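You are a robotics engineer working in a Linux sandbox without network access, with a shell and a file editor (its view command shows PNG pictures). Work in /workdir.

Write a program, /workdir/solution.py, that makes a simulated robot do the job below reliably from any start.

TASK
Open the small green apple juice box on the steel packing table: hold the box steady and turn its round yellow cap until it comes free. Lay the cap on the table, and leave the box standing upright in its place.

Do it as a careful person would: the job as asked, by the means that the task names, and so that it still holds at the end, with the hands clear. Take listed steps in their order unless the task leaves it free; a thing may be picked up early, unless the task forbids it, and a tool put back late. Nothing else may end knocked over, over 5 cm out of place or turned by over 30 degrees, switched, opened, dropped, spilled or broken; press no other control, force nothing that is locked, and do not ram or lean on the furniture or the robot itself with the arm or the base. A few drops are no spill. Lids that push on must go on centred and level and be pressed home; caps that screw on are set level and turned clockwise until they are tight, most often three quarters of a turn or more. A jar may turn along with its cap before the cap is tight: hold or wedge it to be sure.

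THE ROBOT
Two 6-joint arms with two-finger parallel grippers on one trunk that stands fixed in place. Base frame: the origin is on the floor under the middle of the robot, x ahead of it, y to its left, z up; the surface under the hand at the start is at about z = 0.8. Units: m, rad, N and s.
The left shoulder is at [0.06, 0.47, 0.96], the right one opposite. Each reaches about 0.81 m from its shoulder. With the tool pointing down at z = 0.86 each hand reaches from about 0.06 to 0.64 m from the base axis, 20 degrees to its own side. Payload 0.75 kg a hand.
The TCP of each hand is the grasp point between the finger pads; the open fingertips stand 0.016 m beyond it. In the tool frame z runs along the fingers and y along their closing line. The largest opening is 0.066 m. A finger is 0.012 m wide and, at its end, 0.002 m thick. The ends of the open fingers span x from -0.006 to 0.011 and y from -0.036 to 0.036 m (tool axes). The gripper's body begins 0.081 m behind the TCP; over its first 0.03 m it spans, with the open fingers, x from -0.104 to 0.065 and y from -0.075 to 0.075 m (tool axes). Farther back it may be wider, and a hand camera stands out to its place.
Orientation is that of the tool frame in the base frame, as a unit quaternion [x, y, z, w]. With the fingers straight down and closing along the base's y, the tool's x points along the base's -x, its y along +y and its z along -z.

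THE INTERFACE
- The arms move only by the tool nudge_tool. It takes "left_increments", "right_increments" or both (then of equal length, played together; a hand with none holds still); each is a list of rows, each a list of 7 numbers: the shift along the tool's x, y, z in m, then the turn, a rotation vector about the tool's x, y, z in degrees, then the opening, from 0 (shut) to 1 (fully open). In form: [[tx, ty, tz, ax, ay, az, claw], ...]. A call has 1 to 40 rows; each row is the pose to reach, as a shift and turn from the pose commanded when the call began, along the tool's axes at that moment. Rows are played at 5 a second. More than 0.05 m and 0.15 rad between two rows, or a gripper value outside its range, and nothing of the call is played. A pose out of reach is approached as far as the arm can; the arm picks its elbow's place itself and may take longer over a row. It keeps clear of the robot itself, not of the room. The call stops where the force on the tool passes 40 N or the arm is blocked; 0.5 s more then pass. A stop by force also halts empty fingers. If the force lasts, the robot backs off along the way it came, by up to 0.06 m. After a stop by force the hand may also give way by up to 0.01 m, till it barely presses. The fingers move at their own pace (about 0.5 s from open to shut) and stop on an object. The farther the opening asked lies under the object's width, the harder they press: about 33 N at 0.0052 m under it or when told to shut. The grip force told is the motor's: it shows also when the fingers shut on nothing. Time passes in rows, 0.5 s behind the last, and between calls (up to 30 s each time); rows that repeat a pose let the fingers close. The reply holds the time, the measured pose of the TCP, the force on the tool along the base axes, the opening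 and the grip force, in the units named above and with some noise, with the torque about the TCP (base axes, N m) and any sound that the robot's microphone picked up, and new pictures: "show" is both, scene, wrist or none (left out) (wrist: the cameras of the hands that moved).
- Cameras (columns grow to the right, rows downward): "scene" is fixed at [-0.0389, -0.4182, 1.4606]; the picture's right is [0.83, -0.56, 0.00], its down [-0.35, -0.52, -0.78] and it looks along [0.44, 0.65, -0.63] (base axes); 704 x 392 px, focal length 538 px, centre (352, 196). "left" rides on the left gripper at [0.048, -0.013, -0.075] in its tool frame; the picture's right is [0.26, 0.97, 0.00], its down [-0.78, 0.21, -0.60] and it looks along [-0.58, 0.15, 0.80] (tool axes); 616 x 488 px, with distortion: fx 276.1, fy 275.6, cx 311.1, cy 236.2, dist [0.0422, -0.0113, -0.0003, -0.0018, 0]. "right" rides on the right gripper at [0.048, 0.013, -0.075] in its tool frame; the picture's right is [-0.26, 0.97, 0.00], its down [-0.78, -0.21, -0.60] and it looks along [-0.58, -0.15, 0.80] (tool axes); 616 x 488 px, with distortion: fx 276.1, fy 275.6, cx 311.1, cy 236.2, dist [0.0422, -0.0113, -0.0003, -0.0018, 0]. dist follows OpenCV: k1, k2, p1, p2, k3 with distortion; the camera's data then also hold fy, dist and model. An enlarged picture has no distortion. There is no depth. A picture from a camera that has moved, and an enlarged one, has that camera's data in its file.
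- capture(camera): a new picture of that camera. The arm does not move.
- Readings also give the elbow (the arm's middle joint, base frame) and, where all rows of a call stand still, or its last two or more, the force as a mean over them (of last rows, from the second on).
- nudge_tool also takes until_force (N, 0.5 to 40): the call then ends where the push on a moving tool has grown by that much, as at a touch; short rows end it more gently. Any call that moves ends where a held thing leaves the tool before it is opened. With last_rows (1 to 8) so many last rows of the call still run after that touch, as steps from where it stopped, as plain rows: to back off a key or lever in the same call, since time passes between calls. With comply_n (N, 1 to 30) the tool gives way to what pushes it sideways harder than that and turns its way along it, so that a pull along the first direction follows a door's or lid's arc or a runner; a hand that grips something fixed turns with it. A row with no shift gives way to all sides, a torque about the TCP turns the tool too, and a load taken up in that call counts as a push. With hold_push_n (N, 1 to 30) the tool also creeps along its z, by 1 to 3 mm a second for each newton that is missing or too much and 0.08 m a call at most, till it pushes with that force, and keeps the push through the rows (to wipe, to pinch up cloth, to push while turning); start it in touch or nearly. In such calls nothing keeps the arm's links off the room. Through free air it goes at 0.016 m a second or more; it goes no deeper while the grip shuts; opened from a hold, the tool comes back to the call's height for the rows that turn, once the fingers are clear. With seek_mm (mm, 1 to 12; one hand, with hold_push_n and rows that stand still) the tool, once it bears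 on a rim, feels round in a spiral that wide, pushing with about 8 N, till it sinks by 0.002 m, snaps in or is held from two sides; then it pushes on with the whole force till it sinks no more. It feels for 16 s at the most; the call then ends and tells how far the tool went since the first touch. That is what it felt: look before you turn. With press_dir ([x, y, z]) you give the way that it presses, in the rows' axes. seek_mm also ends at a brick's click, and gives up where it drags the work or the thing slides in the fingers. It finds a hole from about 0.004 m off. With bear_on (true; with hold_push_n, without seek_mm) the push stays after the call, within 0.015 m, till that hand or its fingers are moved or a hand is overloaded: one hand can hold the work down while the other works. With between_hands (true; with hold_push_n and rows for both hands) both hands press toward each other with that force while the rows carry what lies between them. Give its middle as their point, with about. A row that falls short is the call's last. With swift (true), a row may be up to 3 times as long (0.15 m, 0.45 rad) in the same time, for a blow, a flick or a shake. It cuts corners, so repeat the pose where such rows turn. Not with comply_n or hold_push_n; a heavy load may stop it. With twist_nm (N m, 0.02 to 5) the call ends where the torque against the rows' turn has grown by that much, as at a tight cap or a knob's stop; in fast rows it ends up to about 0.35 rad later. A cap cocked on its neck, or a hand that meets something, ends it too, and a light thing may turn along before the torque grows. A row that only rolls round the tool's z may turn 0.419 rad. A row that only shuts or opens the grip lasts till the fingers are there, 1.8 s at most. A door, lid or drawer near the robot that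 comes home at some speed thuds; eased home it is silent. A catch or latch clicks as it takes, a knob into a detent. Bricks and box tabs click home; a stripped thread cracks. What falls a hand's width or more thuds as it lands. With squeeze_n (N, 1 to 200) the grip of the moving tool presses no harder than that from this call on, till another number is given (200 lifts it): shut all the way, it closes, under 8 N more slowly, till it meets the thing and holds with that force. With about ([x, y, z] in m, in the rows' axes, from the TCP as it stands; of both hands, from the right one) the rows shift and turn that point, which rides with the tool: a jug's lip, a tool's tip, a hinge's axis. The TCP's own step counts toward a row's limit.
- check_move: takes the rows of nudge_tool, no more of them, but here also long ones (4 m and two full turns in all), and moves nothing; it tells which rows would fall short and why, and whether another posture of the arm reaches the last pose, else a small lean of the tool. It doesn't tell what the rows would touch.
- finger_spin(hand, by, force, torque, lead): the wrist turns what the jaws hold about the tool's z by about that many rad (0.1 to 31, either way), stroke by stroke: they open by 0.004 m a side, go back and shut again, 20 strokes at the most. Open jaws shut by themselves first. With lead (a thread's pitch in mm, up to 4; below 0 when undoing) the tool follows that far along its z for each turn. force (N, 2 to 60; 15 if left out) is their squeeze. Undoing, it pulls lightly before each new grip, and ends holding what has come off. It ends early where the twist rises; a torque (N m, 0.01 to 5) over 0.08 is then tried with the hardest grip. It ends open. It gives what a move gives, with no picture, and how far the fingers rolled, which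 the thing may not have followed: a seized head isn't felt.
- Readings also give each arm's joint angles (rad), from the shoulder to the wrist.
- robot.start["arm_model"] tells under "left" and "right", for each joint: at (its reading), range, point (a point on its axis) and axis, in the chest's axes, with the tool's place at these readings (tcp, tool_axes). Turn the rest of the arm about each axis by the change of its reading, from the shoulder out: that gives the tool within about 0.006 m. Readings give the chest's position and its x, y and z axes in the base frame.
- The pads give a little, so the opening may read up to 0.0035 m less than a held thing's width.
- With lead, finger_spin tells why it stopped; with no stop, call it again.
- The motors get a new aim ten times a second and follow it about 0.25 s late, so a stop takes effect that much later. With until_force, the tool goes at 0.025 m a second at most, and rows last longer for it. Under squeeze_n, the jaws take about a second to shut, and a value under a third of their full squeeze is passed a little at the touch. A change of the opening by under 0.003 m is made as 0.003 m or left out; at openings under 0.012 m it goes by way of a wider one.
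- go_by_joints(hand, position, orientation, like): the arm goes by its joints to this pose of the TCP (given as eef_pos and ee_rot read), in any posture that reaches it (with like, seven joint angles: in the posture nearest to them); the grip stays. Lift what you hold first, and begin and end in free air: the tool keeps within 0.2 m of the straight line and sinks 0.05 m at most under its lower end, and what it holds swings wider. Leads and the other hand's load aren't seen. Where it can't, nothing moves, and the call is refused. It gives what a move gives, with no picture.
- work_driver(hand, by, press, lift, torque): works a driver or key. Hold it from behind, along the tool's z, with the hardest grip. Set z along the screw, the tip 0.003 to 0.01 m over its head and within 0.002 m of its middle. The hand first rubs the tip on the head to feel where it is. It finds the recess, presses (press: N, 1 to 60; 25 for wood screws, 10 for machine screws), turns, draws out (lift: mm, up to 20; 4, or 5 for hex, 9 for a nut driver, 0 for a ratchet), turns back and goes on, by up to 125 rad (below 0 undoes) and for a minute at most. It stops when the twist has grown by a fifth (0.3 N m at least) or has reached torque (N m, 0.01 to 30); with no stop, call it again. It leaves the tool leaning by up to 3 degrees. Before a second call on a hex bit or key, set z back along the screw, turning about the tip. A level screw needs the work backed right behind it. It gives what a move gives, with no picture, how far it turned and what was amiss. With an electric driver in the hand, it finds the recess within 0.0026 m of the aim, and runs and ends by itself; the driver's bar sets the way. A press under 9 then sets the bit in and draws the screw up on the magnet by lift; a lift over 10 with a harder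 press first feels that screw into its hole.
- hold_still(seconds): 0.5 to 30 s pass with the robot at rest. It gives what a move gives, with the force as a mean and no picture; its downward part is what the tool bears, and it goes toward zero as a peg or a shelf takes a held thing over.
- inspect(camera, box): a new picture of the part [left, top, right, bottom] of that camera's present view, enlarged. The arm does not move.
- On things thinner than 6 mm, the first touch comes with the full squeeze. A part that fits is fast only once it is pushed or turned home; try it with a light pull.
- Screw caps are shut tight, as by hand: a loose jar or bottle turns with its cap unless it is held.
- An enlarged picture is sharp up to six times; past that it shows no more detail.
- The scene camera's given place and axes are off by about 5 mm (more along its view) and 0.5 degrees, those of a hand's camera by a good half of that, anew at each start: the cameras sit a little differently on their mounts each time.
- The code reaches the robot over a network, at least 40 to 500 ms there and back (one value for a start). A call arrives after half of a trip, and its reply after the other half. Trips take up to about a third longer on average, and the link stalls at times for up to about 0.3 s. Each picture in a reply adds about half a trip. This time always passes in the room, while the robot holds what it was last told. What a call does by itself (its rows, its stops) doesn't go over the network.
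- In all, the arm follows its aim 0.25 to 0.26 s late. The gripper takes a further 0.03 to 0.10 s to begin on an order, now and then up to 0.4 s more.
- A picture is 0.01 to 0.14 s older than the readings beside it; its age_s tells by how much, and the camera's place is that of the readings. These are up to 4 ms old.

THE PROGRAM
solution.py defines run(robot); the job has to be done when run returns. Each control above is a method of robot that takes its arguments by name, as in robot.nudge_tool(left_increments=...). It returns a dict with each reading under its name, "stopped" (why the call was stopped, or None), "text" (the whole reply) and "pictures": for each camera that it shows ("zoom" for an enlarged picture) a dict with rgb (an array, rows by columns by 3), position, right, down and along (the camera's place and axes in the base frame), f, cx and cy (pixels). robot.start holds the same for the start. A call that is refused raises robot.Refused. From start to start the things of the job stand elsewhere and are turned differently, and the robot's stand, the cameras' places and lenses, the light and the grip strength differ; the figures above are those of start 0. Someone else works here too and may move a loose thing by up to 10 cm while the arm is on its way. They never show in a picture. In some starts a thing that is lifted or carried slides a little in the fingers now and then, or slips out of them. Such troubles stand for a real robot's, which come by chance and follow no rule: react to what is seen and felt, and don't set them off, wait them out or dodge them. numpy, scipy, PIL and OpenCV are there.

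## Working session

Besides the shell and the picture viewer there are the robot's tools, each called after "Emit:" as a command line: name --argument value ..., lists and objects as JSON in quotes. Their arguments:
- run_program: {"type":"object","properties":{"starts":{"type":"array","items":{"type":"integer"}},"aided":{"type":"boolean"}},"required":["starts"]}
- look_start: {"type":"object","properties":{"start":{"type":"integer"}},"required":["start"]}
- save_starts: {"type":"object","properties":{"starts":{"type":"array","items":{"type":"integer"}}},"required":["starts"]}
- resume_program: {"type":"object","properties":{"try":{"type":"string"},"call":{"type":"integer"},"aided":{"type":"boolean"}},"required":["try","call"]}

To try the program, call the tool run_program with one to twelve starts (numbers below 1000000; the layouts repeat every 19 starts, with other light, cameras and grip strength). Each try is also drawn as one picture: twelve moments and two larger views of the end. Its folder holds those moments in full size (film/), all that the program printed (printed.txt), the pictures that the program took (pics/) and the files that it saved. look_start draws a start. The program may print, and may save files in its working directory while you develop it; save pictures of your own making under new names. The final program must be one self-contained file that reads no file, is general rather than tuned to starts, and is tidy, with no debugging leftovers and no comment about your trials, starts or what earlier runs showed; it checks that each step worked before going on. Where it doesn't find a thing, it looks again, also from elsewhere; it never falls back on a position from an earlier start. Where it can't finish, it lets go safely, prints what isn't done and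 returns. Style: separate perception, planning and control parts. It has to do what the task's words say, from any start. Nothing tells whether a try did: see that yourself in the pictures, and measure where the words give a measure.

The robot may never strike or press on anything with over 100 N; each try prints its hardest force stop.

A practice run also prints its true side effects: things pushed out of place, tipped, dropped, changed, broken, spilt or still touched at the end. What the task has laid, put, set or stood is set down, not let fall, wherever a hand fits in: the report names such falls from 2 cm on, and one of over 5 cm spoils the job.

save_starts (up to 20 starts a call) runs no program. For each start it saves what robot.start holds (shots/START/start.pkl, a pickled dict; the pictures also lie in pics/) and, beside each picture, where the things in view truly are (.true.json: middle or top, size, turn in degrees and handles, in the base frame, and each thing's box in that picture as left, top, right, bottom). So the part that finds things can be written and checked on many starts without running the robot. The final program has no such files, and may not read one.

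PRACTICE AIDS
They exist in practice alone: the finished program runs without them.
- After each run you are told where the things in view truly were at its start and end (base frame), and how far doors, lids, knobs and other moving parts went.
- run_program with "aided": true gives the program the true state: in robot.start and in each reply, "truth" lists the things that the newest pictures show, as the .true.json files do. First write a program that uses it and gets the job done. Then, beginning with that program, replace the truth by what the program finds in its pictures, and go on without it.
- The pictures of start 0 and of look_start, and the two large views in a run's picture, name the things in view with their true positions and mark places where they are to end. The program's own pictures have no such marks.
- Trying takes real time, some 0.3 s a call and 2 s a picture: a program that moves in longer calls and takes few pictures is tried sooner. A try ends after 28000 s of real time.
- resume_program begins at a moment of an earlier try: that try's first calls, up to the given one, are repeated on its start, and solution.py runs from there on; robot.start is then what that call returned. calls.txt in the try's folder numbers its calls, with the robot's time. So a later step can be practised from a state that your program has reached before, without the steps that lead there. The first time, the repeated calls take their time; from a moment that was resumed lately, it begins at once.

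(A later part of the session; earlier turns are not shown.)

```bash
cd /workdir; cat dev/f_job.py
```

```text
# ----------------------------------------------------------------------------------------------
# The job
# ----------------------------------------------------------------------------------------------


class Job:
    """Looks at how things stand and does what is still missing, checking each step before the next."""

    BOX_SQUEEZE, CAP_SQUEEZE, CARRY_SQUEEZE = 20, 35, 12
    ROUND_CAP, ALONG_CAP = 0.046, 0.031
    ROUNDS, MOST_STROKES = 7, 7
    OPENING = "opening the box and laying its cap on the table"
    LAYING = "laying the cap on the table"
    LEAVING = "leaving the box upright in its place"

    def __init__(self, robot):
        self.link = Link(robot)
        self.arms = {side: Arm(self.link, side) for side in SIDES}
        self.eyes = Eyes(robot, self.arms)
        self.plan = self.holder = self.turner = None
        self.box = self.box_from_above = self.box_place = self.cap_place = None
        self.held_at, self.way_back = None, []
        self.turned, self.spare_reach = 0.0, SPARE_REACH
        self.missing = self.OPENING

    def do(self):
        for _ in range(self.ROUNDS):
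            capped = self.find_box()
            if capped:
                self.missing = self.OPENING
                self.open_box()
            elif self.cap_place is None or self.find_cap(self.cap_place, 0.06) is None:
                self.missing = self.LAYING
                self.lay_fallen_cap()
            else:
                self.missing = self.LEAVING
                self.check_box_place()
                return
            self.withdraw()
        raise Unfinished("repeated attempts failed")

    # Looking

    def look_around(self, look):
        """Try each camera; where none shows the thing, move both hands and try again."""

        def first_find():
            return next((seen for seen in map(look, ("scene", *SIDES)) if seen is not None), None)

        found = first_find()
        for post in LOOKOUTS:
            if found is None:
                for arm in self.arms.values():
                    arm.stand_by(post)
                found = first_find()
        self.withdraw()
        return found

    def find_box(self):
        """Find where the box stands, and tell whether its cap is on."""
        models = (CAPPED_BOX, OPEN_BOX) if self.turned else (CAPPED_BOX,)
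        seen = self.look_around(lambda name: self.eyes.search(name, models))
        if seen is None:
            raise Unfinished("the box is not seen standing on the table")
        self.box = upright(np.r_[seen.pose.at(BOX_MIDDLE)[:2], TABLE_Z], seen.pose.yaw)
        if not self.turned:
            self.box_place = self.box
        return seen.capped or not self.turned

    def find_cap(self, near, radius):
        return self.look_around(lambda name: self.eyes.find_cap(name, near, radius))

    def check_box_place(self):
        off = self.box_place.sees(self.box)
        print("box off", off.position * 1e3, np.degrees(wrapped(off.yaw, np.pi)))  # DBG
        if np.linalg.norm(off.position) > 0.05 or abs(wrapped(off.yaw, np.pi)) > np.radians(30):
            raise Unfinished("the box has shifted or turned too far")

    # Holding the box

    def open_box(self):
        self.swing_in()
        if self.close_in() and self.grip_box():
            places = cap_places(self.box, self.turner.kinematics, self.eyes.view(self.turner.side))
            if self.unscrew():
                self.missing = self.LAYING
                self.lay_cap(self.turner, places)
            else:
                self.spare_reach = 2 * SPARE_REACH

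    def swing_in(self):
        kinematics = {side: arm.kinematics for side, arm in self.arms.items()}
        for plan in hold_plans(self.box, kinematics, self.spare_reach):
            holder, look = self.arms[plan.holder], hold_pose(self.box, plan.heading, LOOK_BACK)
            high = Pose(np.r_[look.position[:2], TABLE_Z + SWING_HEIGHT], look.axes)
            print(plan)  # DBG
            if holder.swing_to(high, holder.kinematics.from_the_side(look)):
                self.plan, self.holder, self.turner = plan, holder, self.arms[plan.turner]
                return
            holder.go_home()
        raise Unfinished("the hands cannot get at the box")

    def close_in(self):
        """Bring the open fingers round the box, looking again on the way; False if it isn't where it was."""
        holder, heading, box = self.holder, self.plan.heading, self.box
        again = self.eyes.search("scene")
        if again is not None and np.linalg.norm(again.pose.position - box.position) > 0.03:
            return False
        for back, slack in ((LOOK_BACK, 0.05), (0.09, 0.015), (0.05, 0.008)):
            self.way_back.append(hold_pose(box, heading, back))
            if not holder.reach(self.way_back[-1], 0.007):
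                return False
            seen = self.eyes.track(holder.side, box, slack)
            if seen is None or np.linalg.norm(seen.pose.at(BOX_MIDDLE) - box.at(BOX_MIDDLE)) > 0.01 + slack:
                return False
            box = seen.pose
        ok = holder.reach(hold_pose(box, heading), 0.0025, step=0.015)  # DBG
        print("box in hand", holder.pose.local(box.at(HOLD_HEIGHT * UP)) * 1e3)  # DBG
        return ok  # DBG
        return holder.reach(hold_pose(box, heading), 0.0025, step=0.015)

    def grip_box(self):
        holder, shift = self.holder, self.plan.shift
        across = 2 * BOX_HALF[np.argmax(abs(self.box.axes.T @ holder.pose.axes[:, 1])[:2])]
        holder.relax()
        if abs(holder.grip(self.BOX_SQUEEZE) - across) > 0.008:
            return False
        self.held_at = holder.pose
        if shift.any() and not holder.reach(self.held_at.shifted(shift), 0.004, step=0.01):
            return False
        self.box = self.box.shifted(shift)
        return holder.relax(-0.018 * UP)

    def keep_box_down(self):
        holder = self.holder
        for _ in range(3):
            if holder.height > self.held_at.position[2] + 0.0015 and holder.aim.position[2] > holder.height - 0.03:
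                holder.command(holder.aim.shifted(-0.005 * UP))

    def let_go_of_box(self):
        holder = self.holder
        if self.held_at is not None:
            if self.plan.shift.any():
                holder.reach(self.held_at, 0.004, step=0.01)
            self.keep_box_down()
            holder.relax(-0.006 * UP)
        holder.open()
        self.held_at = None
        while self.way_back:
            holder.reach(self.way_back.pop(), step=0.015)

    # Unscrewing

    @staticmethod
    def holds_cap(arm):
        return abs(arm.width - 2 * CAP_RADIUS + 0.001) < 0.0035

    @property
    def thread_is_undone(self):
        return self.turned > 1.1 * THREAD_TURN

    def unscrew(self):
        """Turn the cap stroke by stroke until it lifts off; False if it isn't in the hand in the end."""
        turner = self.turner
        heading = stroke_start(self.box, self.plan, turner.kinematics)
        if not self.hover(heading):
            return False
        may_be_loose = self.thread_is_undone
        for _ in range(self.MOST_STROKES):
            lift = THREAD_LIFT * min(self.turned / THREAD_TURN, 1.0)
            if not self.sight_cap(heading, lift):
                return False
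            if self.grip_cap(heading, lift):
                if not may_be_loose:
                    self.turned += turner.roll(STROKE)
                if self.thread_is_undone and self.deepen_grip() and self.pull_cap():
                    return True
                # A cap that slipped out may just lie on the spout, so it is lifted once more before it is turned.
                may_be_loose = self.thread_is_undone and not (may_be_loose or self.holds_cap(turner))
            turner.relax()
            turner.open(self.ROUND_CAP)
            self.keep_box_down()
        return False

    def hover(self, heading):
        turner = self.turner
        turner.open(self.ROUND_CAP)
        for look in turner.kinematics.outward(self.box.position) + np.array([0.0, 0.6, -0.6]):
            turner.travel(cap_pose(self.box, look, OVER_BOX + 0.06).shifted(-0.08 * level(look)))
            seen = self.eyes.track(turner.side, self.box, 0.04)
            if seen is not None and turner.travel(cap_pose(seen.pose, heading, OVER_BOX + 0.005), 0.008):
                seen = self.eyes.study_top(turner.side, seen.pose, CAPPED_BOX)
                if seen is not None:
                    self.box_from_above = seen.pose
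                    return True
        return False

    def sight_cap(self, heading, lift):
        """Put the open fingers round the cap for a new stroke, and see exactly where it is."""
        turner, box = self.turner, self.box_from_above
        for above in (0.004, 0.025):
            turner.reach(cap_pose(box, heading, CAP_MIDDLE + lift + above), 0.006)
            seen = self.eyes.study_top(turner.side, box, BoxModel(cap_lift=lift))
            if seen is not None and seen.capped:
                self.box_from_above = box.shifted(seen.pose.at(CAP_MIDDLE * UP) - box.at(CAP_MIDDLE * UP))
                return True
        return False

    def grip_cap(self, heading, lift):
        if not self.turner.reach(cap_pose(self.box_from_above, heading, CAP_MIDDLE + lift), 0.0015):
            return False
        self.turner.grip(self.CAP_SQUEEZE)
        print("cap in hand", self.turner.pose.local(self.box_from_above.at((CAP_MIDDLE + lift) * UP)) * 1e3)  # DBG
        return self.holds_cap(self.turner)

    def deepen_grip(self):
        """Slide the fingers down past the cap's rim, so that a small slip doesn't lose it."""
        turner = self.turner
        turner.relax()
        turner.open(self.ALONG_CAP)
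        turner.reach(turner.pose.shifted(-DEEPER_GRIP * UP), 0.0015)
        turner.grip(self.CARRY_SQUEEZE)
        return self.holds_cap(turner)

    def pull_cap(self):
        """Lift the cap gently; False if it slips out, or if the box comes along and is put down again."""
        turner, holder, box = self.turner, self.holder, self.box_from_above
        before, held = turner.pose, holder.height
        for rise in (0.010, 0.020, 0.032):
            turner.reach(before.shifted(rise * UP), step=0.006)
            print("pull", (turner.height - before.position[2]) * 1e3, (holder.height - held) * 1e3)  # DBG
            if not self.holds_cap(turner):
                return False
            if holder.height - held > 0.003 or turner.height < before.position[2] + rise - 0.012:
                break
        else:
            seen = self.eyes.study_top(turner.side, box, OPEN_BOX, [turner.pose.at(HELD_CAP_HULL)])
            if not self.holds_cap(turner) or seen is not None and seen.pose.position[2] < box.position[2] + 0.012:
                return self.holds_cap(turner)
        turner.reach(before, 0.002, step=0.006)
        return False

    # Laying the cap

    def other(self, arm):
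        return next(other for other in self.arms.values() if other is not arm)

    def obstacles(self, arm):
        return (self.box, BOX_SPHERES), (self.other(arm).pose, HAND_SPHERES)

    def lay_cap(self, arm, places):
        """Set the cap down at the first place where it meets the table itself, unless it slips out on the way."""
        for place in places:
            heading = free_heading(place, self.obstacles(arm), 0.03, arm.kinematics)
            on_table = heading is not None and self.carry_down(arm, place, heading)
            if not self.holds_cap(arm):
                return
            if on_table:
                self.cap_place = np.r_[arm.pose.at(CAP_IN_HAND)[:2], TABLE_Z]
                print("laid at", arm.pose.at(CAP_IN_HAND) * 1e3)  # DBG
                self.release_cap(arm)
                self.missing = self.LEAVING
                return
        raise Unfinished("no free place was found for the cap")

    def carry_down(self, arm, place, heading):
        high, low = (cap_pose(upright(place), heading, height) for height in (OVER_BOX, 0.028))
        if not (arm.rise_to(high.position[2]) and arm.travel(high) and self.holds_cap(arm)):
            return False
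        if not (arm.reach(low, 0.008) and self.holds_cap(arm) and arm.touch_down()):
            return False
        return arm.pose.at(CAP_IN_HAND)[2] < TABLE_Z + 0.017

    def release_cap(self, arm):
        """Open the fingers; as long as the cap clings to one of them, squeeze it loose and open again."""
        arm.open(self.ROUND_CAP)
        for force in (20, self.CAP_SQUEEZE) * 4:
            if not self.eyes.cap_clings(arm.side):
                return
            arm.grip(force)
            arm.open(self.ROUND_CAP)

    def lay_fallen_cap(self):
        """Take up a cap that has slipped out, and set it down properly."""
        self.cap_place = None
        place = self.find_cap(self.box.position, np.inf)
        if place is None:
            raise Unfinished("the cap is off the box, but is not seen lying on the table")
        for arm in sorted(self.arms.values(), key=lambda arm: arm.kinematics.distance(place)):
            heading = free_heading(place, [(self.box, BOX_SPHERES)], 0.005, arm.kinematics)
            if heading is not None:
                places = cap_places(self.box, arm.kinematics, self.eyes.view(arm.side))
                if self.other(arm).stand_by(LOOKOUTS[-1]) and self.pick_up(arm, place, heading):
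                    self.lay_cap(arm, places)
                return
        raise Unfinished("the cap slipped out, and lies where no hand fits in to take it up again")

    def pick_up(self, arm, place, heading):
        for height, radius in ((OVER_BOX, 0.05), (0.08, 0.025), (0.04, 0.015)):
            if not arm.travel(cap_pose(upright(place), heading, height), 0.008):
                return False
            place = self.eyes.find_cap(arm.side, place, radius)
            if place is None:
                return False
        arm.open(self.ROUND_CAP)
        if not arm.reach(cap_pose(upright(place), heading, 0.016), 0.002) or not arm.touch_down():
            return False
        arm.grip(self.CARRY_SQUEEZE)
        return self.holds_cap(arm)

    # Letting go

    def withdraw(self):
        """Let go of everything without letting it fall, and take both hands home."""
        holder = self.holder if self.way_back else None
        for arm in sorted(self.arms.values(), key=lambda arm: arm.height):
            if arm is not holder:
                if self.holds_cap(arm):
                    arm.touch_down()
                if arm.opening < 0.5:
                    arm.open(self.ROUND_CAP)
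                arm.go_home()
                if arm.opening < 1:
                    arm.open()
        if holder is not None:
            self.let_go_of_box()
        if not all([arm.go_home() for arm in self.arms.values()]):
            raise Unfinished("a hand cannot get back")


def run(robot):
    job = Job(robot)
    try:
        job.do()
        print("Done: the box stands open in its place and its cap lies on the table.")
    except (Unfinished, robot.Refused, ValueError, cv2.error) as reason:
        with suppress(Unfinished, robot.Refused):
            job.withdraw()
        print(f"Not done: {job.missing} ({reason}).")
```

```bash
cd /workdir; cat dev/t_hover.py; cat dev/build.py; cat dev/a_head.py
```

```text
import sys,re,glob,pickle; sys.path.insert(0,'/workdir/dev')
from sol import *
from multiprocessing import Pool
def parse(l):
    m=re.search(r'(left|right) #(\d+): mid \[(.*?)\] yaw (\S+) lean \[(.*?)\] match (\S+) moved \[(.*?)\] deg \[(.*?)\]',l)
    v=lambda s:np.array(s.split(),float)
    return m[1],int(m[2]),v(m[3])/1e3,np.radians(float(m[4])),v(m[7])/1e3,np.radians(v(m[8])),float(m[6]),np.radians(v(m[5]))
def on_table(camera,box):
    middle=camera.at_height(camera.project(box.at(BOX_MIDDLE)),TABLE_Z+BOX_MIDDLE[2])
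    return box if middle is None else Pose(middle-BOX_MIDDLE,box.axes)
def one(f):
    T=open(f).read().split('\n'); out=[]
    for i,l in enumerate(T):
        if l.startswith('track'):
            nxt=next((m for m in T[i+1:] if m.startswith(('track','top','search'))),'')
            if not nxt.startswith('top'): continue
            try:
                side,k,mid,yaw,moved,deg,match,_=parse(l); top=parse(nxt)
                L=pickle.load(open(f.replace('debug.txt','log.pkl'),'rb'))
                mount=np.array(re.search(r'mount %s \[(.*?)\]'%side,'\n'.join(T))[1].split(),float)/1e3
            except Exception as e: continue
            rep=next(r for n,kw,r in L[k::-1] if side+'_eef_pos' in r)
            tool=Pose(np.array(rep[side+'_eef_pos']),Rotation.from_quat(rep[side+'_ee_rot']).as_matrix())
            c=Camera.of(L[k][2]['pictures'][side])
            c=replace(c,pose=c.pose.shifted(tool.axes@mount),blockers=tuple(tool.at(s) for s in finger_solids(rep[side+'_gripper_width'])))
            e=upright(np.r_[(mid-moved)[:2],TABLE_Z],yaw-deg[2])
            capz=CAP_MIDDLE-BOX_MIDDLE[2]
            truth=top[2]+np.r_[top[7]*capz,capz]
            res=[np.r_[(mid+[0,0,capz]-truth)*1e3,match]]
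            g=on_table(c,best_placement(c,CAPPED_BOX,[e],0.8))
            for sp in ([1,1,1e-4,1e-3,1e-3,.015],[1,1,1e-4,.03,.03,.015],[1,1,5e-4,.005,.005,.015],[1,1,1e-4,1e-3,1e-3,1]):
                s=fit_box(c,CAPPED_BOX,g,g,np.array(sp)); res.append(np.r_[(s.pose.at(CAP_MIDDLE*UP)-truth)*1e3,s.match])
            out.append((f.split('/')[1],np.array(res)))
            break
    return out
if __name__=='__main__':
    with Pool(8) as p: R=sum(p.map(one,sorted(glob.glob('runs/0*/debug.txt'))),[])
    pickle.dump(R,open('/tmp/hover.pkl','wb'))
    np.set_printoptions(precision=2,suppress=True,linewidth=200)
    A=np.array([r[1] for r in R]); print(len(A))
    for v in range(A.shape[1]):
        print(v,'xy',np.percentile(np.hypot(A[:,v,0],A[:,v,1]),[50,90,97,100]),'z',np.percentile(A[:,v,2],[0,3,50,97,100]),'match',np.percentile(A[:,v,3],[0,3,10,50]))
    for r in sorted(R,key=lambda r:-np.hypot(*r[1][1,:2]))[:6]: print(r[0],r[1].round(1).tolist())
    for r in sorted(R,key=lambda r:r[1][1,3])[:4]: print(r[0],r[1][:,3])
import sys,re
job=sys.argv[1] if len(sys.argv)>1 else 'f_job'
final=len(sys.argv)>2
parts=[open(f'/workdir/dev/{p}.py').read().strip('\n') for p in('a_head','b_see','c_eyes','d_plan','e_arm',job)]
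text='\n\n\n'.join(parts)+'\n'
if final: text=''.join(l for l in text.splitlines(True) if '# DBG' not in l)
else: text+='\n\n'+open('/workdir/dev/dbg.py').read()
compile(text,'solution.py','exec')
open('/workdir/solution.py','w').write(text)
print(len(text.splitlines()),'lines')
"""Open the green apple juice box.

One hand holds the box by its sides while the other unscrews the cap from above and lays it on the
table. The arms' readings are only roughly true, so each hand steers by what its own camera sees.
"""

from contextlib import suppress
from dataclasses import dataclass, replace

import cv2
import numpy as np
from scipy.ndimage import map_coordinates
from scipy.spatial.transform import Rotation

SIDES = ("left", "right")
UP = np.array([0.0, 0.0, 1.0])
TABLE_Z = 0.80

FULL_OPENING = 0.066
FINGERTIP = 0.016

BOX_HALF = np.array([0.024, 0.019])
BOX_HEIGHT = 0.1053
CAP_RADIUS = 0.0136
CAP_BOTTOM = 0.110
CAP_TOP = 0.121
CAP_MIDDLE = (CAP_BOTTOM + CAP_TOP) / 2


class Unfinished(Exception):
    """A step could not be done."""


def unit(vector):
    return vector / np.linalg.norm(vector)


def turn(rotation_vector):
    return Rotation.from_rotvec(rotation_vector).as_matrix()


def turn_of(matrix):
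    return Rotation.from_matrix(matrix).as_rotvec()


def wrapped(angle, period=2 * np.pi):
    return (angle + period / 2) % period - period / 2


def bearing(vector):
    return np.arctan2(vector[1], vector[0])


def level(angle):
    """The horizontal unit vector with this bearing."""
    return np.array([np.cos(angle), np.sin(angle), 0.0])


@dataclass(frozen=True)
class Pose:
    """A position, and axes as the columns of a matrix, in the base frame."""

    position: np.ndarray
    axes: np.ndarray

    @property
    def yaw(self):
        return bearing(self.axes[:, 0])

    def at(self, local):
        return self.position + np.asarray(local) @ self.axes.T

    def local(self, point):
        return (np.asarray(point) - self.position) @ self.axes

    def shifted(self, shift):
        return Pose(self.position + shift, self.axes)

    def moved(self, twist, pivot=(0.0, 0.0, 0.0)):
        """Shifted by twist[:3] and turned by twist[3:] about a point given in its own axes."""
        axes = turn(twist[3:]) @ self.axes
        return Pose(self.at(pivot) + twist[:3] - axes @ pivot, axes)

    def twist_to(self, other):
        return np.r_[other.position - self.position, turn_of(other.axes @ self.axes.T)]

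    def carries(self, inner):
        """The base-frame pose of something given in this pose's axes."""
        return Pose(self.at(inner.position), self.axes @ inner.axes)

    def sees(self, other):
        """Another pose, expressed in this pose's axes."""
        return Pose(self.local(other.position), self.axes.T @ other.axes)


def upright(position, yaw=0.0):
    return Pose(np.asarray(position, float), turn(yaw * UP))
```

```bash
cd /workdir; cat dev/b_see.py
```

```text
# ----------------------------------------------------------------------------------------------
# Perception
# ----------------------------------------------------------------------------------------------

GREEN, YELLOW, RED, PLAIN = (255, 0, 0), (0, 255, 0), (0, 0, 220), (0, 0, 0)
EDGE_GREEN, LETTERED_YELLOW = (160, 0, 0), (0, 50, 0)
BOX_MIDDLE = np.array([0.0, 0.0, 0.08])


def ramp(value, zero, one):
    return np.clip((value - zero) / (one - zero), 0, 1)


def colour_classes(rgb):
    """How green, how yellow and how red each pixel is, from 0 to 1."""
    r, g, b = np.moveaxis(rgb.astype(np.float32) + 6, 2, 0)
    hue, strength = (g - b) / np.maximum(r - b, 1), (r - b) / r
    green = ramp((g - np.maximum(r, b)) / g, 0.08, 0.28)
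    overexposed = ramp(np.minimum(r, g), 240, 258)
    yellow = ramp(strength * (1 + 0.7 * overexposed), 0.25, 0.5) * ramp(hue, 0.56, 0.68) * ramp(hue, 1.3, 1.1)
    red = ramp(strength, 0.2, 0.4) * ramp(hue, 0.4, 0.2)
    return np.dstack([green, yellow, red]).astype(np.float32)


def blurred(image, sigma):
    return cv2.GaussianBlur(image, (0, 0), sigma)


def ring(radius, z):
    angles = np.linspace(0, 2 * np.pi, 40, endpoint=False)
    return np.column_stack([radius * np.cos(angles), radius * np.sin(angles), np.full(40, z)])


def rectangle(half_x, half_y, z):
    return np.array([[half_x, half_y, z], [-half_x, half_y, z], [-half_x, -half_y, z], [half_x, -half_y, z]])


CAP_SOLID = np.vstack([ring(CAP_RADIUS, CAP_BOTTOM), ring(0.013, 0.1192), ring(0.0115, CAP_TOP)])


@dataclass(frozen=True)
class Camera:
    """A picture with its camera's pose and lens, and the solids known to block its view."""

    rgb: np.ndarray
    pose: Pose
    focal: np.ndarray
    centre: np.ndarray
    distortion: np.ndarray
    blockers: tuple = ()

    @staticmethod
    def of(picture):
        axes = np.column_stack([picture["right"], picture["down"], picture["along"]])
        return Camera(
            picture["rgb"],
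            Pose(np.array(picture["position"], float), turn(turn_of(axes))),
            np.array([picture["f"], picture.get("fy", picture["f"])]),
            np.array([picture["cx"], picture["cy"]]) - 0.5,
            np.array(picture.get("dist", np.zeros(5)), float),
        )

    @property
    def size(self):
        return np.array(self.rgb.shape[1::-1])

    def project(self, points):
        local = self.pose.local(points)
        x, y = np.moveaxis(local[..., :2] / np.maximum(local[..., 2:], 1e-3), -1, 0)
        k1, k2, p1, p2 = self.distortion[:4]
        r2 = np.minimum(x * x + y * y, 2.5)
        gain = 1 + k1 * r2 + k2 * r2 * r2
        u = x * gain + 2 * p1 * x * y + p2 * (r2 + 2 * x * x)
        v = y * gain + 2 * p2 * x * y + p1 * (r2 + 2 * y * y)
        return np.stack([u, v], -1) * self.focal + self.centre

    def at_height(self, pixel, z):
        """Where a pixel's ray meets a level plane, or None."""
        ideal = ((np.asarray(pixel, float) - self.centre) / self.focal).reshape(1, 1, 2)
        ray = self.pose.axes @ np.r_[cv2.undistortPoints(ideal, np.eye(3), self.distortion).ravel(), 1.0]
        if ray[2] > -0.05 or self.pose.position[2] < z:
            return None
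        return self.pose.position + ray * (z - self.pose.position[2]) / ray[2]

    def outline(self, solids):
        """A mask of the pixels that these convex solids cover."""
        mask = np.zeros(self.rgb.shape[:2], np.uint8)
        for solid in solids:
            cv2.fillPoly(mask, [cv2.convexHull(self.project(solid).clip(-1e4, 1e4).astype(np.int32))], 1)
        return mask

    def sample(self, image, points):
        """The image's values at a grid of points, and which of the points are in the picture."""
        pixels = self.project(points).clip(-1e4, 1e4).astype(np.float32)
        inside = np.all((pixels >= 0) & (pixels <= self.size - 1), axis=-1)
        return cv2.remap(image, pixels, None, cv2.INTER_LINEAR), inside


class BoxModel:
    """The juice box as flat coloured patches; origin under its middle, x along its wide faces."""

    def __init__(self, capped=True, cap_lift=0.0):
        self.top = np.vstack([rectangle(0.0221, 0.0169, z) for z in (BOX_HEIGHT, BOX_HEIGHT - 0.001)])
        self.ears = [
            np.array([[x, -0.016, BOX_HEIGHT], [x, 0.016, BOX_HEIGHT], [x, 0, BOX_HEIGHT - 0.0155]])
            for x in (0.0235, -0.0235)
        ]
        self.collar = ring(0.0163, 0.1065)
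        if capped:
            self.spout = CAP_SOLID + cap_lift * UP, YELLOW
        else:
            self.spout = np.vstack([ring(0.011, 0.1065), ring(0.011, 0.118)]), PLAIN
        heights = np.linspace(0.0024, BOX_HEIGHT, 9)
        self.body = np.vstack([self._wall(k, u, heights) for k in range(4) for u in (-1, -0.5, 0, 0.5)])
        self.faces = [(level(k * np.pi / 2), self._wall(k, 0, BOX_HEIGHT / 2), self._label(k)) for k in range(4)]

    @staticmethod
    def _wall(face, across, z):
        """Points on one of the four slightly bulging walls; across runs from -1 to 1."""
        across, z = np.broadcast_arrays(np.asarray(across, float), np.asarray(z, float))
        swell = np.abs(np.sin(np.pi * z / BOX_HEIGHT)) ** 0.7
        half_x, half_y, pillow = 0.0207 + 0.0018 * swell, 0.0155, swell * (1 - across**2)
        if face % 2:
            points = np.stack([-across * half_x, half_y + 0.0021 * pillow, z], -1)
        else:
            points = np.stack([half_x + 0.0003 * pillow, across * half_y, z], -1)
        return points * ([1, 1, 1] if face < 2 else [-1, -1, 1])

    def _band(self, face, half, low, high):
        z, across = np.linspace(low, high, 9), np.linspace(-half, half, 5)[1:-1]
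        edges = (-half, z), (across, high), (half, z[::-1]), (across[::-1], low)
        return np.vstack([self._wall(face, *edge) for edge in edges])

    def _label(self, face):
        ground = self._band(face, 1, 0.0024, BOX_HEIGHT), GREEN
        if face % 2 == 0:
            return [ground, (self._band(face, 0.985, 0.004, 0.0969), PLAIN)]
        apple = ring(1, 0)
        return [
            ground,
            (self._band(face, 0.99, 0.0473, 0.0782), YELLOW),
            (self._band(face, 0.88, 0.0585, 0.0692), LETTERED_YELLOW),
            (self._wall(face, 0.76 * apple[:, 0], 0.0237 + 0.0188 * apple[:, 1]), RED),
        ]

    def layers(self, eye):
        """(points, colour, washed out by glare at a grazing view) from back to front."""
        lid = [(self.top, GREEN, False), (self.collar, PLAIN, False), (*self.spout, False)]
        height = eye[2] - BOX_HEIGHT
        layers = [] if height > 0 else lid[::-1]
        layers.append((self.body, EDGE_GREEN, height > 1.5 * np.hypot(*eye[:2])))
        layers += [(ear, GREEN, False) for ear in self.ears]
        for normal, middle, patches in self.faces:
            facing = normal @ unit(eye - middle)
            if facing > 0:
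                layers += [(points, colour, facing < 0.3) for points, colour in patches]
        layers += [(ear, GREEN, False) for ear in self.ears if (eye[0] - ear[0, 0]) * ear[0, 0] > 0]
        return layers + lid if height > 0 else layers


CAPPED_BOX, OPEN_BOX = BoxModel(True), BoxModel(False)


class Window:
    """An undistorted cut-out of a picture round a box pose, in which drawings of the box are compared."""

    def __init__(self, camera, box, pixels, margin):
        eye = camera.pose.position
        corners = box.at(np.vstack([rectangle(*BOX_HALF, 0), rectangle(*BOX_HALF, CAP_TOP)]))
        along = unit(box.at(BOX_MIDDLE) - eye)
        right = unit(np.cross(along, box.axes[:, 2]))
        self.pose = Pose(eye, np.column_stack([right, np.cross(along, right), along]))
        flat = self._flat(corners).clip(-1.5, 1.5)
        span = np.sqrt(np.prod(np.ptp(flat, axis=0)))
        low, high = flat.min(0) - margin * span, flat.max(0) + margin * span
        self.focal = pixels / np.sqrt(np.prod(high - low))
        self.size = 4 * np.ceil((high - low) * self.focal / 4).astype(int)
        self.low = low
        grid = np.dstack(np.meshgrid(*(np.arange(2 * n) + 0.5 for n in self.size))) / (2 * self.focal) + low
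        self.rgb, inside = camera.sample(
            blurred(camera.rgb, 0.6), self.pose.at(np.dstack([grid, np.ones(grid.shape[:2])]))
        )
        self.colours = colour_classes(self.rgb)
        hidden = self._paint([(solid, (255, 0, 0)) for solid in camera.blockers], 2, 1)[..., 0]
        self.visible = inside * (1 - hidden)

    def _flat(self, points):
        local = self.pose.local(points)
        return local[:, :2] / np.maximum(local[:, 2:], 0.005)

    def _shrunk(self, image, scale):
        return cv2.resize(image, [int(n * scale) for n in self.size], interpolation=cv2.INTER_AREA)

    def _paint(self, solids, scale, fine=4):
        width, height = (self.size * scale * fine).astype(int)
        canvas = np.zeros((height, width, 3), np.uint8)
        for points, colour in solids:
            pixels = (self._flat(points) - self.low) * self.focal * scale * fine - 0.5
            cv2.fillPoly(canvas, [cv2.convexHull(np.round(16 * pixels).astype(np.int32))], colour, shift=4)
        return self._shrunk(canvas, scale).astype(np.float32) / 255

    def seen(self, scale):
        return self._shrunk(self.colours, scale)

    def drawn(self, model, box, scale):
        layers = model.layers(box.local(self.pose.position))
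        return self._paint([(box.at(points), colour) for points, colour, _ in layers], scale)

    def in_view(self, scale):
        return self._shrunk(self.visible, scale)

    def unglared(self, model, box, scale):
        layers = model.layers(box.local(self.pose.position))
        glare = self._paint([(box.at(points), (255 * int(washed), 0, 0)) for points, _, washed in layers], scale)
        return 1 - cv2.dilate(glare[..., 0], np.ones((3, 3)))

    def weights(self, model, box, scale):
        return (self.in_view(scale) * self.unglared(model, box, scale))[..., None]

    def pixel_size(self, box, scale):
        return self.pose.local(box.at(BOX_MIDDLE))[2] / (self.focal * scale)

    def yellow_share(self, solid):
        """Which share of a solid's outline is yellow, as far as it is in view."""
        shown = self._paint([(solid, (255, 0, 0))], 1)[..., 0] * self.in_view(1)
        return (shown * self.seen(1)[..., 1]).sum() / (shown.sum() + 1e-6)


@dataclass(frozen=True)
class Sighting:
    """A fitted box pose; match is 1 where drawing and picture agree fully, 0 where not at all."""

    pose: Pose
    match: float
    window: Window

    @property
    def good(self):
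        return self.match > 0.7

    @property
    def capped(self):
        return self.window.yellow_share(self.pose.at(CAP_SOLID)) > 0.4


def best_placement(camera, model, guesses, margin):
    """The guess, slid sideways in the picture, whose drawing covers the seen colours best."""
    window = Window(camera, guesses[0], 110 * (1 + margin), margin)
    in_view = window.in_view(0.5)
    seen = blurred(window.seen(0.5) * in_view[..., None], 1.2)
    scored = []
    for guess in guesses:
        drawn = window.drawn(model, guess, 0.5) * window.unglared(model, guess, 0.5)[..., None]
        drawn = blurred(drawn, 1.2)
        x, y, width, height = cv2.boundingRect((drawn.max(2) > 0.02).astype(np.uint8))
        if width == 0:
            continue
        drawn = drawn[y : y + height, x : x + width]
        gain = 2.5 * cv2.matchTemplate(seen, drawn, cv2.TM_CCORR)
        gain -= cv2.matchTemplate(in_view, (drawn**2).sum(2), cv2.TM_CCORR)
        _, score, _, corner = cv2.minMaxLoc(gain)
        shift = window.pose.axes[:, :2] @ np.subtract(corner, (x, y)) * window.pixel_size(guess, 0.5)
        scored.append((score, guess.shifted(shift)))
    return max(scored, key=lambda item: item[0])[1] if scored else guesses[0]


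def fit_box(camera, model, box, expected, spread):
    """Refine a box pose, coarse to fine; spread tells how far it may stray from the expected one."""
    for margin, scale in ((0.3, 0.25), (0.2, 0.5), (0.15, 1.0)):
        window = Window(camera, box, 160, margin)
        seen, weights = window.seen(scale), window.weights(model, box, scale)
        steps = 0.7 * window.pixel_size(box, scale) * np.array([1, 1, 1, 25, 25, 40])

        def misfit(pose):
            return blurred((window.drawn(model, pose, scale) - seen) * weights, 1.0).ravel()

        for _ in range(8):
            error = misfit(box)
            slopes = np.column_stack(
                [misfit(box.moved(d, BOX_MIDDLE)) - misfit(box.moved(-d, BOX_MIDDLE)) for d in np.diag(steps)]
            ) / (2 * steps)
            trusted = slopes / (1 + (error[:, None] / 0.5) ** 2)
            stray = expected.twist_to(box)
            stray[:3] = box.at(BOX_MIDDLE) - expected.at(BOX_MIDDLE)
            normal = trusted.T @ slopes + np.diag(spread**-2.0 + 0.003 / steps**2)
            change = -np.linalg.solve(normal, trusted.T @ error + stray / spread**2)
            change /= max(1.0, np.abs(change / steps).max() / 8)
            box = box.moved(change, BOX_MIDDLE)
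            if np.abs(change / steps).max() < 0.1:
                break
    whole = blurred(window.drawn(model, box, 1) * window.unglared(model, box, 1)[..., None], 1.5)
    drawn, seen = blurred(window.drawn(model, box, 1) * weights, 1.5), blurred(seen * weights, 1.5)
    seen *= cv2.dilate((whole.max(2) > 0.02).astype(np.uint8), np.ones((9, 9)))[..., None]
    match = (drawn * seen).sum() / np.sqrt((drawn**2).sum() * (seen**2).sum() + 1e-6)
    shown = drawn.sum() / (whole.sum() + 1e-6)
    return Sighting(box, float(match * min(1.0, shown / 0.5)), window)


def within_work_area(point):
    return 0.1 < point[0] < 0.72 and abs(point[1]) < 0.7


def box_candidates(camera):
    """Places on the table under green patches that have yellow close by, the likeliest first."""
    colours = colour_classes(blurred(camera.rgb, 0.7))
    painted = ((colours[..., 0] > 0.5) | (colours[..., 1] > 0.7)).astype(np.uint8)
    count, labels, _, middles = cv2.connectedComponentsWithStats(cv2.dilate(painted, np.ones((7, 7))))
    green, yellow = (np.bincount(labels.ravel(), colours[..., k].ravel(), count) for k in (0, 1))
    places = []
    for k in 1 + np.argsort(-(green * yellow)[1:]):
        point = camera.at_height(middles[k], TABLE_Z + BOX_MIDDLE[2])
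        if green[k] > 12 and point is not None and within_work_area(point):
            places.append(point - BOX_MIDDLE)
    return places[:3]


@dataclass(frozen=True)
class LooseCap:
    """A cap lying on the table; size and misfit compare the seen outline with the drawn one."""

    place: np.ndarray
    size: float
    misfit: float

    @property
    def good(self):
        return 0.82 < self.size < 1.18 and self.misfit < 0.035


def fit_cap(camera, outline):
    """Compare an outline's widths in all directions with a cap's; None if it isn't over the table."""
    directions = ring(1, 0)[:, :2]
    extents = outline @ directions.T
    middle = camera.at_height(2 * extents.max(0) @ directions / len(directions), TABLE_Z + CAP_TOP - CAP_MIDDLE)
    if middle is None or not within_work_area(middle):
        return None
    drawn = camera.project(middle + CAP_SOLID - CAP_MIDDLE * UP) @ directions.T
    ratios = (np.ptp(extents, axis=0) + 1) / np.ptp(drawn, axis=0)
    return LooseCap(np.r_[middle[:2], TABLE_Z], ratios.mean(), ratios.std() / ratios.mean())


def loose_caps(camera, purity):
    """A cap fitted to each patch of at least so pure a yellow that is roughly of a cap's size."""
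    yellow = colour_classes(blurred(camera.rgb, 0.7))[..., 1] > purity
    mask = cv2.morphologyEx(yellow.astype(np.uint8), cv2.MORPH_OPEN, np.ones((3, 3)))
    outlines = cv2.findContours(mask, cv2.RETR_EXTERNAL, cv2.CHAIN_APPROX_SIMPLE)[0]
    caps = [fit_cap(camera, outline[:, 0]) for outline in outlines if cv2.contourArea(outline) > 30]
    return [cap for cap in caps if cap is not None and 0.6 < cap.size < 1.4]


def clutter(camera, place, radius=0.045):
    """How unlike bare steel the table looks round a place: about 0 where it is bare, 1 and more where not."""
    line = np.arange(-radius, radius, 0.0015)
    offsets = np.dstack([*np.meshgrid(line, line), np.zeros((len(line), len(line)))])
    patch, inside = camera.sample(blurred(camera.rgb.astype(np.float32), 0.8), place + offsets)
    hidden, _ = camera.sample(cv2.dilate(camera.outline(camera.blockers), np.ones((15, 15))), place + offsets)
    near = np.linalg.norm(offsets, axis=2) < radius
    shown = near & (cv2.erode((inside & (hidden == 0)).astype(np.uint8), np.ones((9, 9))) > 0)
    if shown.sum() < 0.2 * near.sum():
        return 1.0
    light = np.log(patch + 25)
    edges = np.abs(blurred(light, 0.8) - blurred(light, 1.8)).max(2)
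    return np.percentile(edges[shown], 98) / 0.05 + 0.7 * (1 - shown.sum() / near.sum())


def fingertip_outline(opening):
    """Points along the outline of both fingertips as a hand camera sees it, with their directions."""
    points, directions = [], []
    for side in (1, -1):
        heel = np.array([-0.0018, side * opening / 2, FINGERTIP])
        toe = np.array([0.008, side * opening / 2, FINGERTIP])
        back = toe + [0, side * 0.0016, 0]
        edges = (heel + [-0.0043, 0, -0.025], heel), (heel, toe), (back, back + [0.004, side * 0.009, -0.02])
        for first, last in edges:
            points.append(first + np.linspace(0.08, 0.92, 12)[:, None] * (last - first))
            directions.append(np.tile(side * (last - first), (12, 1)))
    return np.vstack(points), np.vstack(directions)


def finger_solids(opening):
    """Generous hulls of the two fingers, in tool axes."""
    sections = (FINGERTIP + 0.001, -0.003, 0.009, 0.003), (-0.04, -0.013, 0.021, 0.028)
    return [
        np.array([[x, side * (opening / 2 + y), z] for z, *xs, thick in sections for x in xs for y in (-0.001, thick)])
        for side in (1, -1)
    ]


def mount_error(camera, opening):
    """How far a hand camera (posed in tool axes) sits from its stated place, going by the fingertips."""
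    points, directions = fingertip_outline(opening)
    tangents = camera.project(points + 0.01 * directions) - camera.project(points)
    outward = (tangents / np.linalg.norm(tangents, axis=1, keepdims=True))[:, ::-1] * [1, -1]
    light = np.log(blurred(camera.rgb.astype(np.float32).mean(2), 0.8) + 15)
    error = np.zeros(3)
    for span, count, width in ((0.01, 21, 2.5), (0.0015, 11, 1.2), (0.0004, 9, 1.2)):
        line = np.linspace(-span, span, count)
        trials = error + np.stack(np.meshgrid(line, line, line), -1).reshape(-1, 3)
        pixels = camera.project(points - trials[:, None])
        outer, inner = (
            map_coordinates(light, (pixels + way * width * outward).T[::-1], order=1, mode="nearest") for way in (1, -1)
        )
        contrast = np.tanh((outer - inner) / 0.6).mean(0)
        error = trials[contrast.argmax()]
    return error if contrast.max() > 0.4 else np.zeros(3)
```

```bash
cd /workdir; cat dev/d_plan.py dev/e_arm.py
```

```text
# ----------------------------------------------------------------------------------------------
# Planning
# ----------------------------------------------------------------------------------------------

HOLD_HEIGHT = 0.070
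HOLD_SHORT = 0.005
HOLD_TILT = np.radians(6)
LOOK_BACK = 0.15
SWING_HEIGHT = 0.19
SPARE_REACH = 0.024  # A nearly straight arm is hard to place finely.
NEAR_STRIP = np.array([0.31, 0.35, 0.39])  # Distances ahead at which the hands work with ease.
LOOKOUTS = (0.20, 75), (0.38, 75), (0.28, 45)  # Distance ahead, and degrees by which the hand faces inward.

CAP_IN_HAND = np.array([0.001, 0.0, FINGERTIP - 0.0025])
DEEPER_GRIP = 0.006
HELD_CAP_HULL = np.vstack([ring(CAP_RADIUS + 0.003, z) for z in (-0.002, 0.021)])
OVER_BOX = CAP_MIDDLE + 0.035
STROKE = np.radians(120)
THREAD_TURN = np.radians(270)
THREAD_LIFT = 0.003

HAND_SPHERES = np.array(
    [
        [0.003, 0.02, -0.01, 0.02],
        [0.003, -0.02, -0.01, 0.02],
        [0.003, 0.03, -0.055, 0.03],
        [0.003, -0.03, -0.055, 0.03],
        [0.0, 0.05, -0.1, 0.028],
        [0.0, -0.05, -0.1, 0.028],
        [0.048, 0.0, -0.08, 0.025],
        [-0.08, 0.0, -0.115, 0.04],
        [0.0, 0.0, -0.14, 0.05],
        [0.0, 0.0, -0.21, 0.05],
    ]
)
BOX_SPHERES = np.array([[0.0, 0.0, z, 0.03] for z in (0.02, 0.05, 0.08, 0.095)])


class Kinematics:
    """One arm's chain of joints."""

    def __init__(self, start, side):
        model = start["arm_model"][side]
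        chest = Pose(np.array(start["chest position"]), np.array(start["chest axes"]).T)
        self.angles, self.limits = np.array(model["at"]), np.array(model["range"])
        self.points, self.axes = chest.at(model["point"]), np.array(model["axis"]) @ chest.axes.T
        self.tool = chest.carries(Pose(np.array(model["tcp"]), turn(turn_of(np.array(model["tool_axes"]).T))))
        self.shoulder = self.points[1]

    def forward(self, angles):
        """The tool's pose, and its twist for a turn of each joint."""
        link, points, axes = Pose(np.zeros(3), np.eye(3)), [], []
        for point, axis, angle in zip(self.points, self.axes, angles - self.angles):
            points.append(link.at(point))
            axes.append(link.axes @ axis)
            swing = cv2.Rodrigues(axis * angle)[0]
            link = link.carries(Pose(point - swing @ point, swing))
        tool = link.carries(self.tool)
        return tool, np.vstack([np.cross(axes, tool.position - points).T, np.transpose(axes)])

    def inverse(self, pose, seed):
        """The joint angles near the seed that reach a pose, or None."""
        angles, weights = np.array(seed, float), np.array([1, 1, 1, 0.2, 0.2, 0.2])
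        for _ in range(60):
            tool, jacobian = self.forward(angles)
            error, jacobian = tool.twist_to(pose) * weights, jacobian * weights[:, None]
            if np.linalg.norm(error) < 2e-4:
                return angles
            change = jacobian.T @ np.linalg.solve(jacobian @ jacobian.T + 1e-4 * np.eye(6), error)
            angles = np.clip(angles + change / max(1.0, np.abs(change).max() / 0.4), *self.limits.T)
        return None

    def from_the_side(self, pose):
        return self.inverse(pose, [self.angles[0], 0.5, 0, 2, 0, -0.7, 0])

    def from_above(self, pose):
        return self.inverse(pose, np.r_[self.angles[:6], 0.0])

    def outward(self, point):
        return bearing(point - self.shoulder)

    def distance(self, point):
        return np.hypot(*(point - self.shoulder)[:2])


def pointing(heading, tilt):
    """Tool axes with the fingers along a bearing, tilted down, and closing level."""
    along = np.cos(tilt) * level(heading) - np.sin(tilt) * UP
    under = -np.sin(tilt) * level(heading) - np.cos(tilt) * UP
    return np.column_stack([under, np.cross(along, under), along])


def square_to(box, heading):
    """The heading nearest to the given one that is square to a face, in the box's axes."""
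    return np.round((heading - box.yaw) / (np.pi / 2)) * np.pi / 2


def hold_pose(box, heading, back=0.0):
    """The holding hand on the box, or drawn back from there: higher, and tilted to keep the box in view."""
    square = square_to(box, heading)
    position = (HOLD_HEIGHT + 0.05 * back + 2.5 * back**2) * UP - (HOLD_SHORT + back) * level(square)
    return box.carries(Pose(position, pointing(square, HOLD_TILT + 1.5 * back)))


def cap_pose(ground, heading, height):
    """A hand that points down, placed for a cap whose middle is this high over a pose's origin."""
    axes = pointing(heading - ground.yaw, np.pi / 2)
    return ground.carries(Pose(height * UP - axes @ CAP_IN_HAND, axes))


def lookout(kinematics, ahead, inward):
    """A pose out of the other hand's way, from which this hand's camera overlooks the work."""
    side = np.sign(kinematics.shoulder[1])
    return Pose(np.array([ahead, side * 0.36, TABLE_Z + 0.28]), pointing(-side * np.radians(inward), np.pi / 2))


def clearance(pose, spheres, other_pose, other_spheres):
    gaps = np.linalg.norm(pose.at(spheres[:, :3])[:, None] - other_pose.at(other_spheres[:, :3]), axis=2)
    return (gaps - spheres[:, 3:] - other_spheres[:, 3]).min()


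@dataclass(frozen=True)
class Plan:
    """Who holds and who turns, the holder's heading, and its shift of a box that the turner cannot reach."""

    holder: str
    turner: str
    heading: float
    shift: np.ndarray


def shift_into_reach(box, kinematics, spare):
    """The shortest shift toward an arm that lets its hand hover over the cap with reach to spare, or None."""
    outward = kinematics.outward(box.position)
    for length in np.arange(0, 0.23, 0.025):
        farthest = box.shifted((spare - length) * level(outward))
        if kinematics.from_above(cap_pose(farthest, outward, OVER_BOX)) is not None:
            return -length * level(outward)
    return None


def hold_plans(box, kinematics, spare):
    """Feasible plans, the best first: the nearer arm turns, the other comes from the near side, its wrist straight."""
    ranked = []
    for holder, turner in (SIDES, SIDES[::-1]):
        shift = shift_into_reach(box, kinematics[turner], spare)
        if shift is None:
            continue
        for heading in wrapped(box.yaw + np.arange(4) * np.pi / 2):
            aside = abs(wrapped(heading - 0.9 * kinematics[holder].outward(box.position)))
            look = hold_pose(box, heading, LOOK_BACK)
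            poses = look, hold_pose(box, heading), hold_pose(box.shifted(shift), heading)
            if aside < 1.3 and all(kinematics[holder].from_the_side(pose) is not None for pose in poses):
                overreach = max(0.0, look.position[0] - NEAR_STRIP[-1])
                cost = aside + 8 * kinematics[turner].distance(box.position) + 4 * overreach
                ranked.append((cost + 20 * np.linalg.norm(shift), Plan(holder, turner, heading, shift)))
    return [plan for _, plan in sorted(ranked, key=lambda item: item[0])]


def stroke_start(box, plan, kinematics):
    """The turning hand's heading as a stroke begins; half way through, its camera faces the holder."""
    outward = kinematics.outward(box.position)
    room = kinematics.limits[6, 1] - 0.25 - STROKE / 2
    return outward + np.clip(wrapped(plan.heading + np.pi - outward), -room, room) - STROKE / 2


def free_heading(place, obstacles, margin, kinematics):
    """A heading for a hand at a cap on the table that clears the (pose, spheres) obstacles, or None."""
    for aside in sorted(np.radians(np.arange(-165, 166, 15)), key=abs):
        heading = kinematics.outward(place) + aside
        low, high = (cap_pose(upright(place), heading, height) for height in (0.005, OVER_BOX))
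        if all(clearance(low, HAND_SPHERES, *obstacle) > margin for obstacle in obstacles):
            if all(kinematics.from_above(pose) is not None for pose in (low, high)):
                return heading
    return None


def cap_places(box, kinematics, view):
    """Places for the cap on an arm's side of the box; first those that look bare and are close by."""
    side, ranked = np.sign(kinematics.shoulder[1]), []
    for x in NEAR_STRIP:
        for aside in (0.14, 0.17, 0.21, 0.25):
            place = np.array([x, box.position[1] + side * aside, TABLE_Z])
            ranked.append((clutter(view, place) + 4 * aside + 4 * abs(x - NEAR_STRIP.mean()), place))
    return [place for _, place in sorted(ranked, key=lambda item: item[0])]
# ----------------------------------------------------------------------------------------------
# Control
# ----------------------------------------------------------------------------------------------


class Link:
    """Sends orders to the robot and keeps its latest readings."""

    def __init__(self, robot):
        self.robot, self.readings = robot, robot.start

    def order(self, control, **arguments):
        self.readings = getattr(self.robot, control)(**arguments)
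        return self.readings


class Arm:
    """One arm. Its joints stick short of their aim, so the commanded pose is kept apart from the read one."""

    SHOULDER = 1
    FRICTION_LAG = np.array([0.0035, 0.017, 0.0, 0.007, 0.005, 0.006, 0.004])
    USUAL_SAG = np.array([0.0, -0.015, 0.0, -0.003, 0.0, 0.0, 0.0])

    def __init__(self, link, side):
        self.link, self.side = link, side
        self.kinematics = Kinematics(link.readings, side)
        self.rest = self.aim = self.pose
        self.opening = 1.0
        self.sag = self.USUAL_SAG

    def _reading(self, name):
        return np.array(self.link.readings[f"{self.side}_{name}"])

    @property
    def pose(self):
        return Pose(self._reading("eef_pos"), Rotation.from_quat(self._reading("ee_rot")).as_matrix())

    @property
    def angles(self):
        return self._reading("joint angles")

    @property
    def width(self):
        return float(self._reading("gripper_width"))

    @property
    def height(self):
        return self.pose.position[2]

    @property
    def upward_force(self):
        return self._reading("wrist_force")[2]

    def _play(self, path, **options):
        """Play poses as rows; False if the call was stopped or fell short."""
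        local = [self.aim.sees(pose) for pose in path]
        rows = [np.r_[pose.position, np.degrees(turn_of(pose.axes)), self.opening].tolist() for pose in local]
        reply = self.link.order("nudge_tool", **{f"{self.side}_increments": rows}, **options)
        fell_short = "out of reach" in reply["text"]
        done = not reply["stopped"] and not fell_short
        self.aim = path[-1] if done else self.pose
        if fell_short and not reply["stopped"]:
            # The robot doesn't tell which pose it commanded instead, so a known one is set.
            with suppress(self.link.robot.Refused):
                self._go_by_joints(self.pose, self.angles)
        return done

    def _go_by_joints(self, target, angles):
        goal = {"position": target.position.tolist(), "orientation": Rotation.from_matrix(target.axes).as_quat().tolist()}
        stopped = self.link.order("go_by_joints", hand=self.side, like=angles.tolist(), **goal)["stopped"]
        self.aim = self.pose if stopped else target
        return not stopped

    def command(self, aim, step=0.025):
        """Move the commanded pose along a straight line; False if that ended early."""
        first, twist = self.aim, self.aim.twist_to(aim)
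        count = int(max(np.linalg.norm(twist[:3]) / step, np.linalg.norm(twist[3:]) / 0.13)) + 1
        path = [first.moved(twist * k / count) for k in range(1, count + 1)]
        return all(self._play(path[k : k + 40]) for k in range(0, count, 40))

    def _joint_change(self, pose):
        """How far each joint has to turn from the read pose to another one, or None."""
        now, then = (self.kinematics.inverse(end, self.angles) for end in (self.pose, pose))
        return None if now is None or then is None else then - now

    def _aim_for(self, target):
        """The command that should bring the read pose to the target, given the friction in each joint."""
        wanted, lag = self._joint_change(target), self._joint_change(self.aim)
        if wanted is None or lag is None:
            return target
        jacobian = self.kinematics.forward(self.angles + wanted)[1]
        stand_in = self._sparing_shoulder(jacobian, wanted[self.SHOULDER])
        way = np.sign(wanted + stand_in)
        lead = self.sag + way * np.clip(way * (lag - self.sag), self.FRICTION_LAG, 1.3 * self.FRICTION_LAG)
        return target.moved(jacobian @ (stand_in + np.where(np.abs(wanted + stand_in) > 0.0015, lead, lag)))

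    def _sparing_shoulder(self, jacobian, wanted):
        """The shoulder sticks most, so for a small turn the other joints stand in and the tool leans a little."""
        others = jacobian * np.array([1, 1, 1, 0.02, 0.02, 0.02])[:, None]
        missing = others[:, self.SHOULDER] * wanted
        others[:, self.SHOULDER] = 0
        change = np.linalg.pinv(others, rcond=1e-3) @ missing
        change[self.SHOULDER] = -wanted
        return change if np.linalg.norm(jacobian[3:] @ change) < 0.022 else np.zeros(7)

    def _learn_sag(self, before):
        """A joint that has just moved lags by its friction; what lag remains is its sag under the arm's weight."""
        moved, lag = self.angles - before, self._joint_change(self.aim)
        if lag is not None:
            sag = np.clip(lag - np.sign(moved) * self.FRICTION_LAG, self.USUAL_SAG - 0.015, self.USUAL_SAG + 0.015)
            self.sag = self.sag + np.where(np.abs(moved) > 0.008, 0.7, 0.0) * (sag - self.sag)

    def reach(self, target, tolerance=0.025, step=0.025):
        """Go to a pose, correcting until the read position is within the tolerance; False if it stays well off."""
        stops = 0
        for _ in range(5):
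            before = self.angles
            if self.command(self._aim_for(target), step):
                self._learn_sag(before)
            else:
                stops += 1
            if self.is_at(target, tolerance) or stops == 3:
                break
        return self.is_at(target, 2.5 * tolerance)

    def is_at(self, target, tolerance):
        error = self.pose.twist_to(target)
        return np.linalg.norm(error[:3]) < tolerance and np.linalg.norm(error[3:]) < 0.025 + 8 * tolerance

    def relax(self, shift=(0.0, 0.0, 0.0)):
        """Just carry the arm's weight where it is; a shift makes it press that way."""
        jacobian = self.kinematics.forward(self.angles)[1]
        return self.command(self.pose.moved(jacobian @ self.sag).shifted(shift))

    def travel(self, target, tolerance=0.025):
        """Go straight to a pose that points down, rolling the way round for which the wrist has room."""
        angles = self.kinematics.from_above(target.shifted(-0.04 * level(self.kinematics.outward(target.position))))
        if angles is not None and abs(angles[6] - self.angles[6]) > 2.0:
            halfway = self.kinematics.forward((self.angles + angles) / 2)[0]
            self.command(Pose((self.aim.position + target.position) / 2, halfway.axes))
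        return self.reach(target, tolerance)

    def rise_to(self, height):
        return self.height > height - 0.015 or self.reach(self.pose.shifted((height - self.height) * UP))

    def touch_down(self):
        """Sink in small steps until the hand bears on something; False if it never does or loses what it holds."""
        free, width, stalled = self.upward_force, self.width, 0
        for _ in range(50):
            height = self.height
            self.command(self.aim.shifted(-0.004 * UP))
            stalled = stalled + 1 if height - self.height < 0.0015 else 0
            if self.width < width - 0.005:
                return False
            if stalled and self.upward_force > max(free, 6) + 6 or stalled > 3:
                self.relax()
                return True
        return False

    def roll(self, angle):
        """Turn the wrist anticlockwise as seen from behind the hand, and tell how far it went."""
        first, done = self.pose, 0.0
        for _ in range(4):
            self.relax(-0.002 * UP)
            through = self.command(self.aim.moved(np.r_[0, 0, 0, (done - angle) * self.aim.axes[:, 2]]))
            done = -turn_of(first.sees(self.pose).axes)[2]
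            if through:
                break
        return done

    def swing_to(self, target, angles):
        """Go by the joints, which may change the arm's posture; where the robot finds no way, ask from higher up."""
        for _ in range(3):
            try:
                return self._go_by_joints(target, angles)
            except self.link.robot.Refused:
                print("refused")  # DBG
                self.rise_to(self.height + 0.025)
        return False

    def stand_by(self, post):
        return self.travel(lookout(self.kinematics, *post))

    def go_home(self):
        """Rise over the box's height and return to the pose in which the arm began."""
        if self.is_at(self.rest, 0.03):
            return True
        if self.pose.axes[2, 2] < -0.6:
            self.rise_to(TABLE_Z + OVER_BOX + FINGERTIP)
            return self.travel(self.rest)
        self.rise_to(TABLE_Z + SWING_HEIGHT)
        return self.swing_to(self.rest, self.kinematics.angles)

    def open(self, width=FULL_OPENING):
        self.opening = width / FULL_OPENING
        self._play([self.aim] * 2)

    def grip(self, force):
        """Shut the fingers with a limited force and tell the width they hold."""
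        self.opening = 0.0
        self._play([self.aim] * 3, squeeze_n=force)
        return self.width
```

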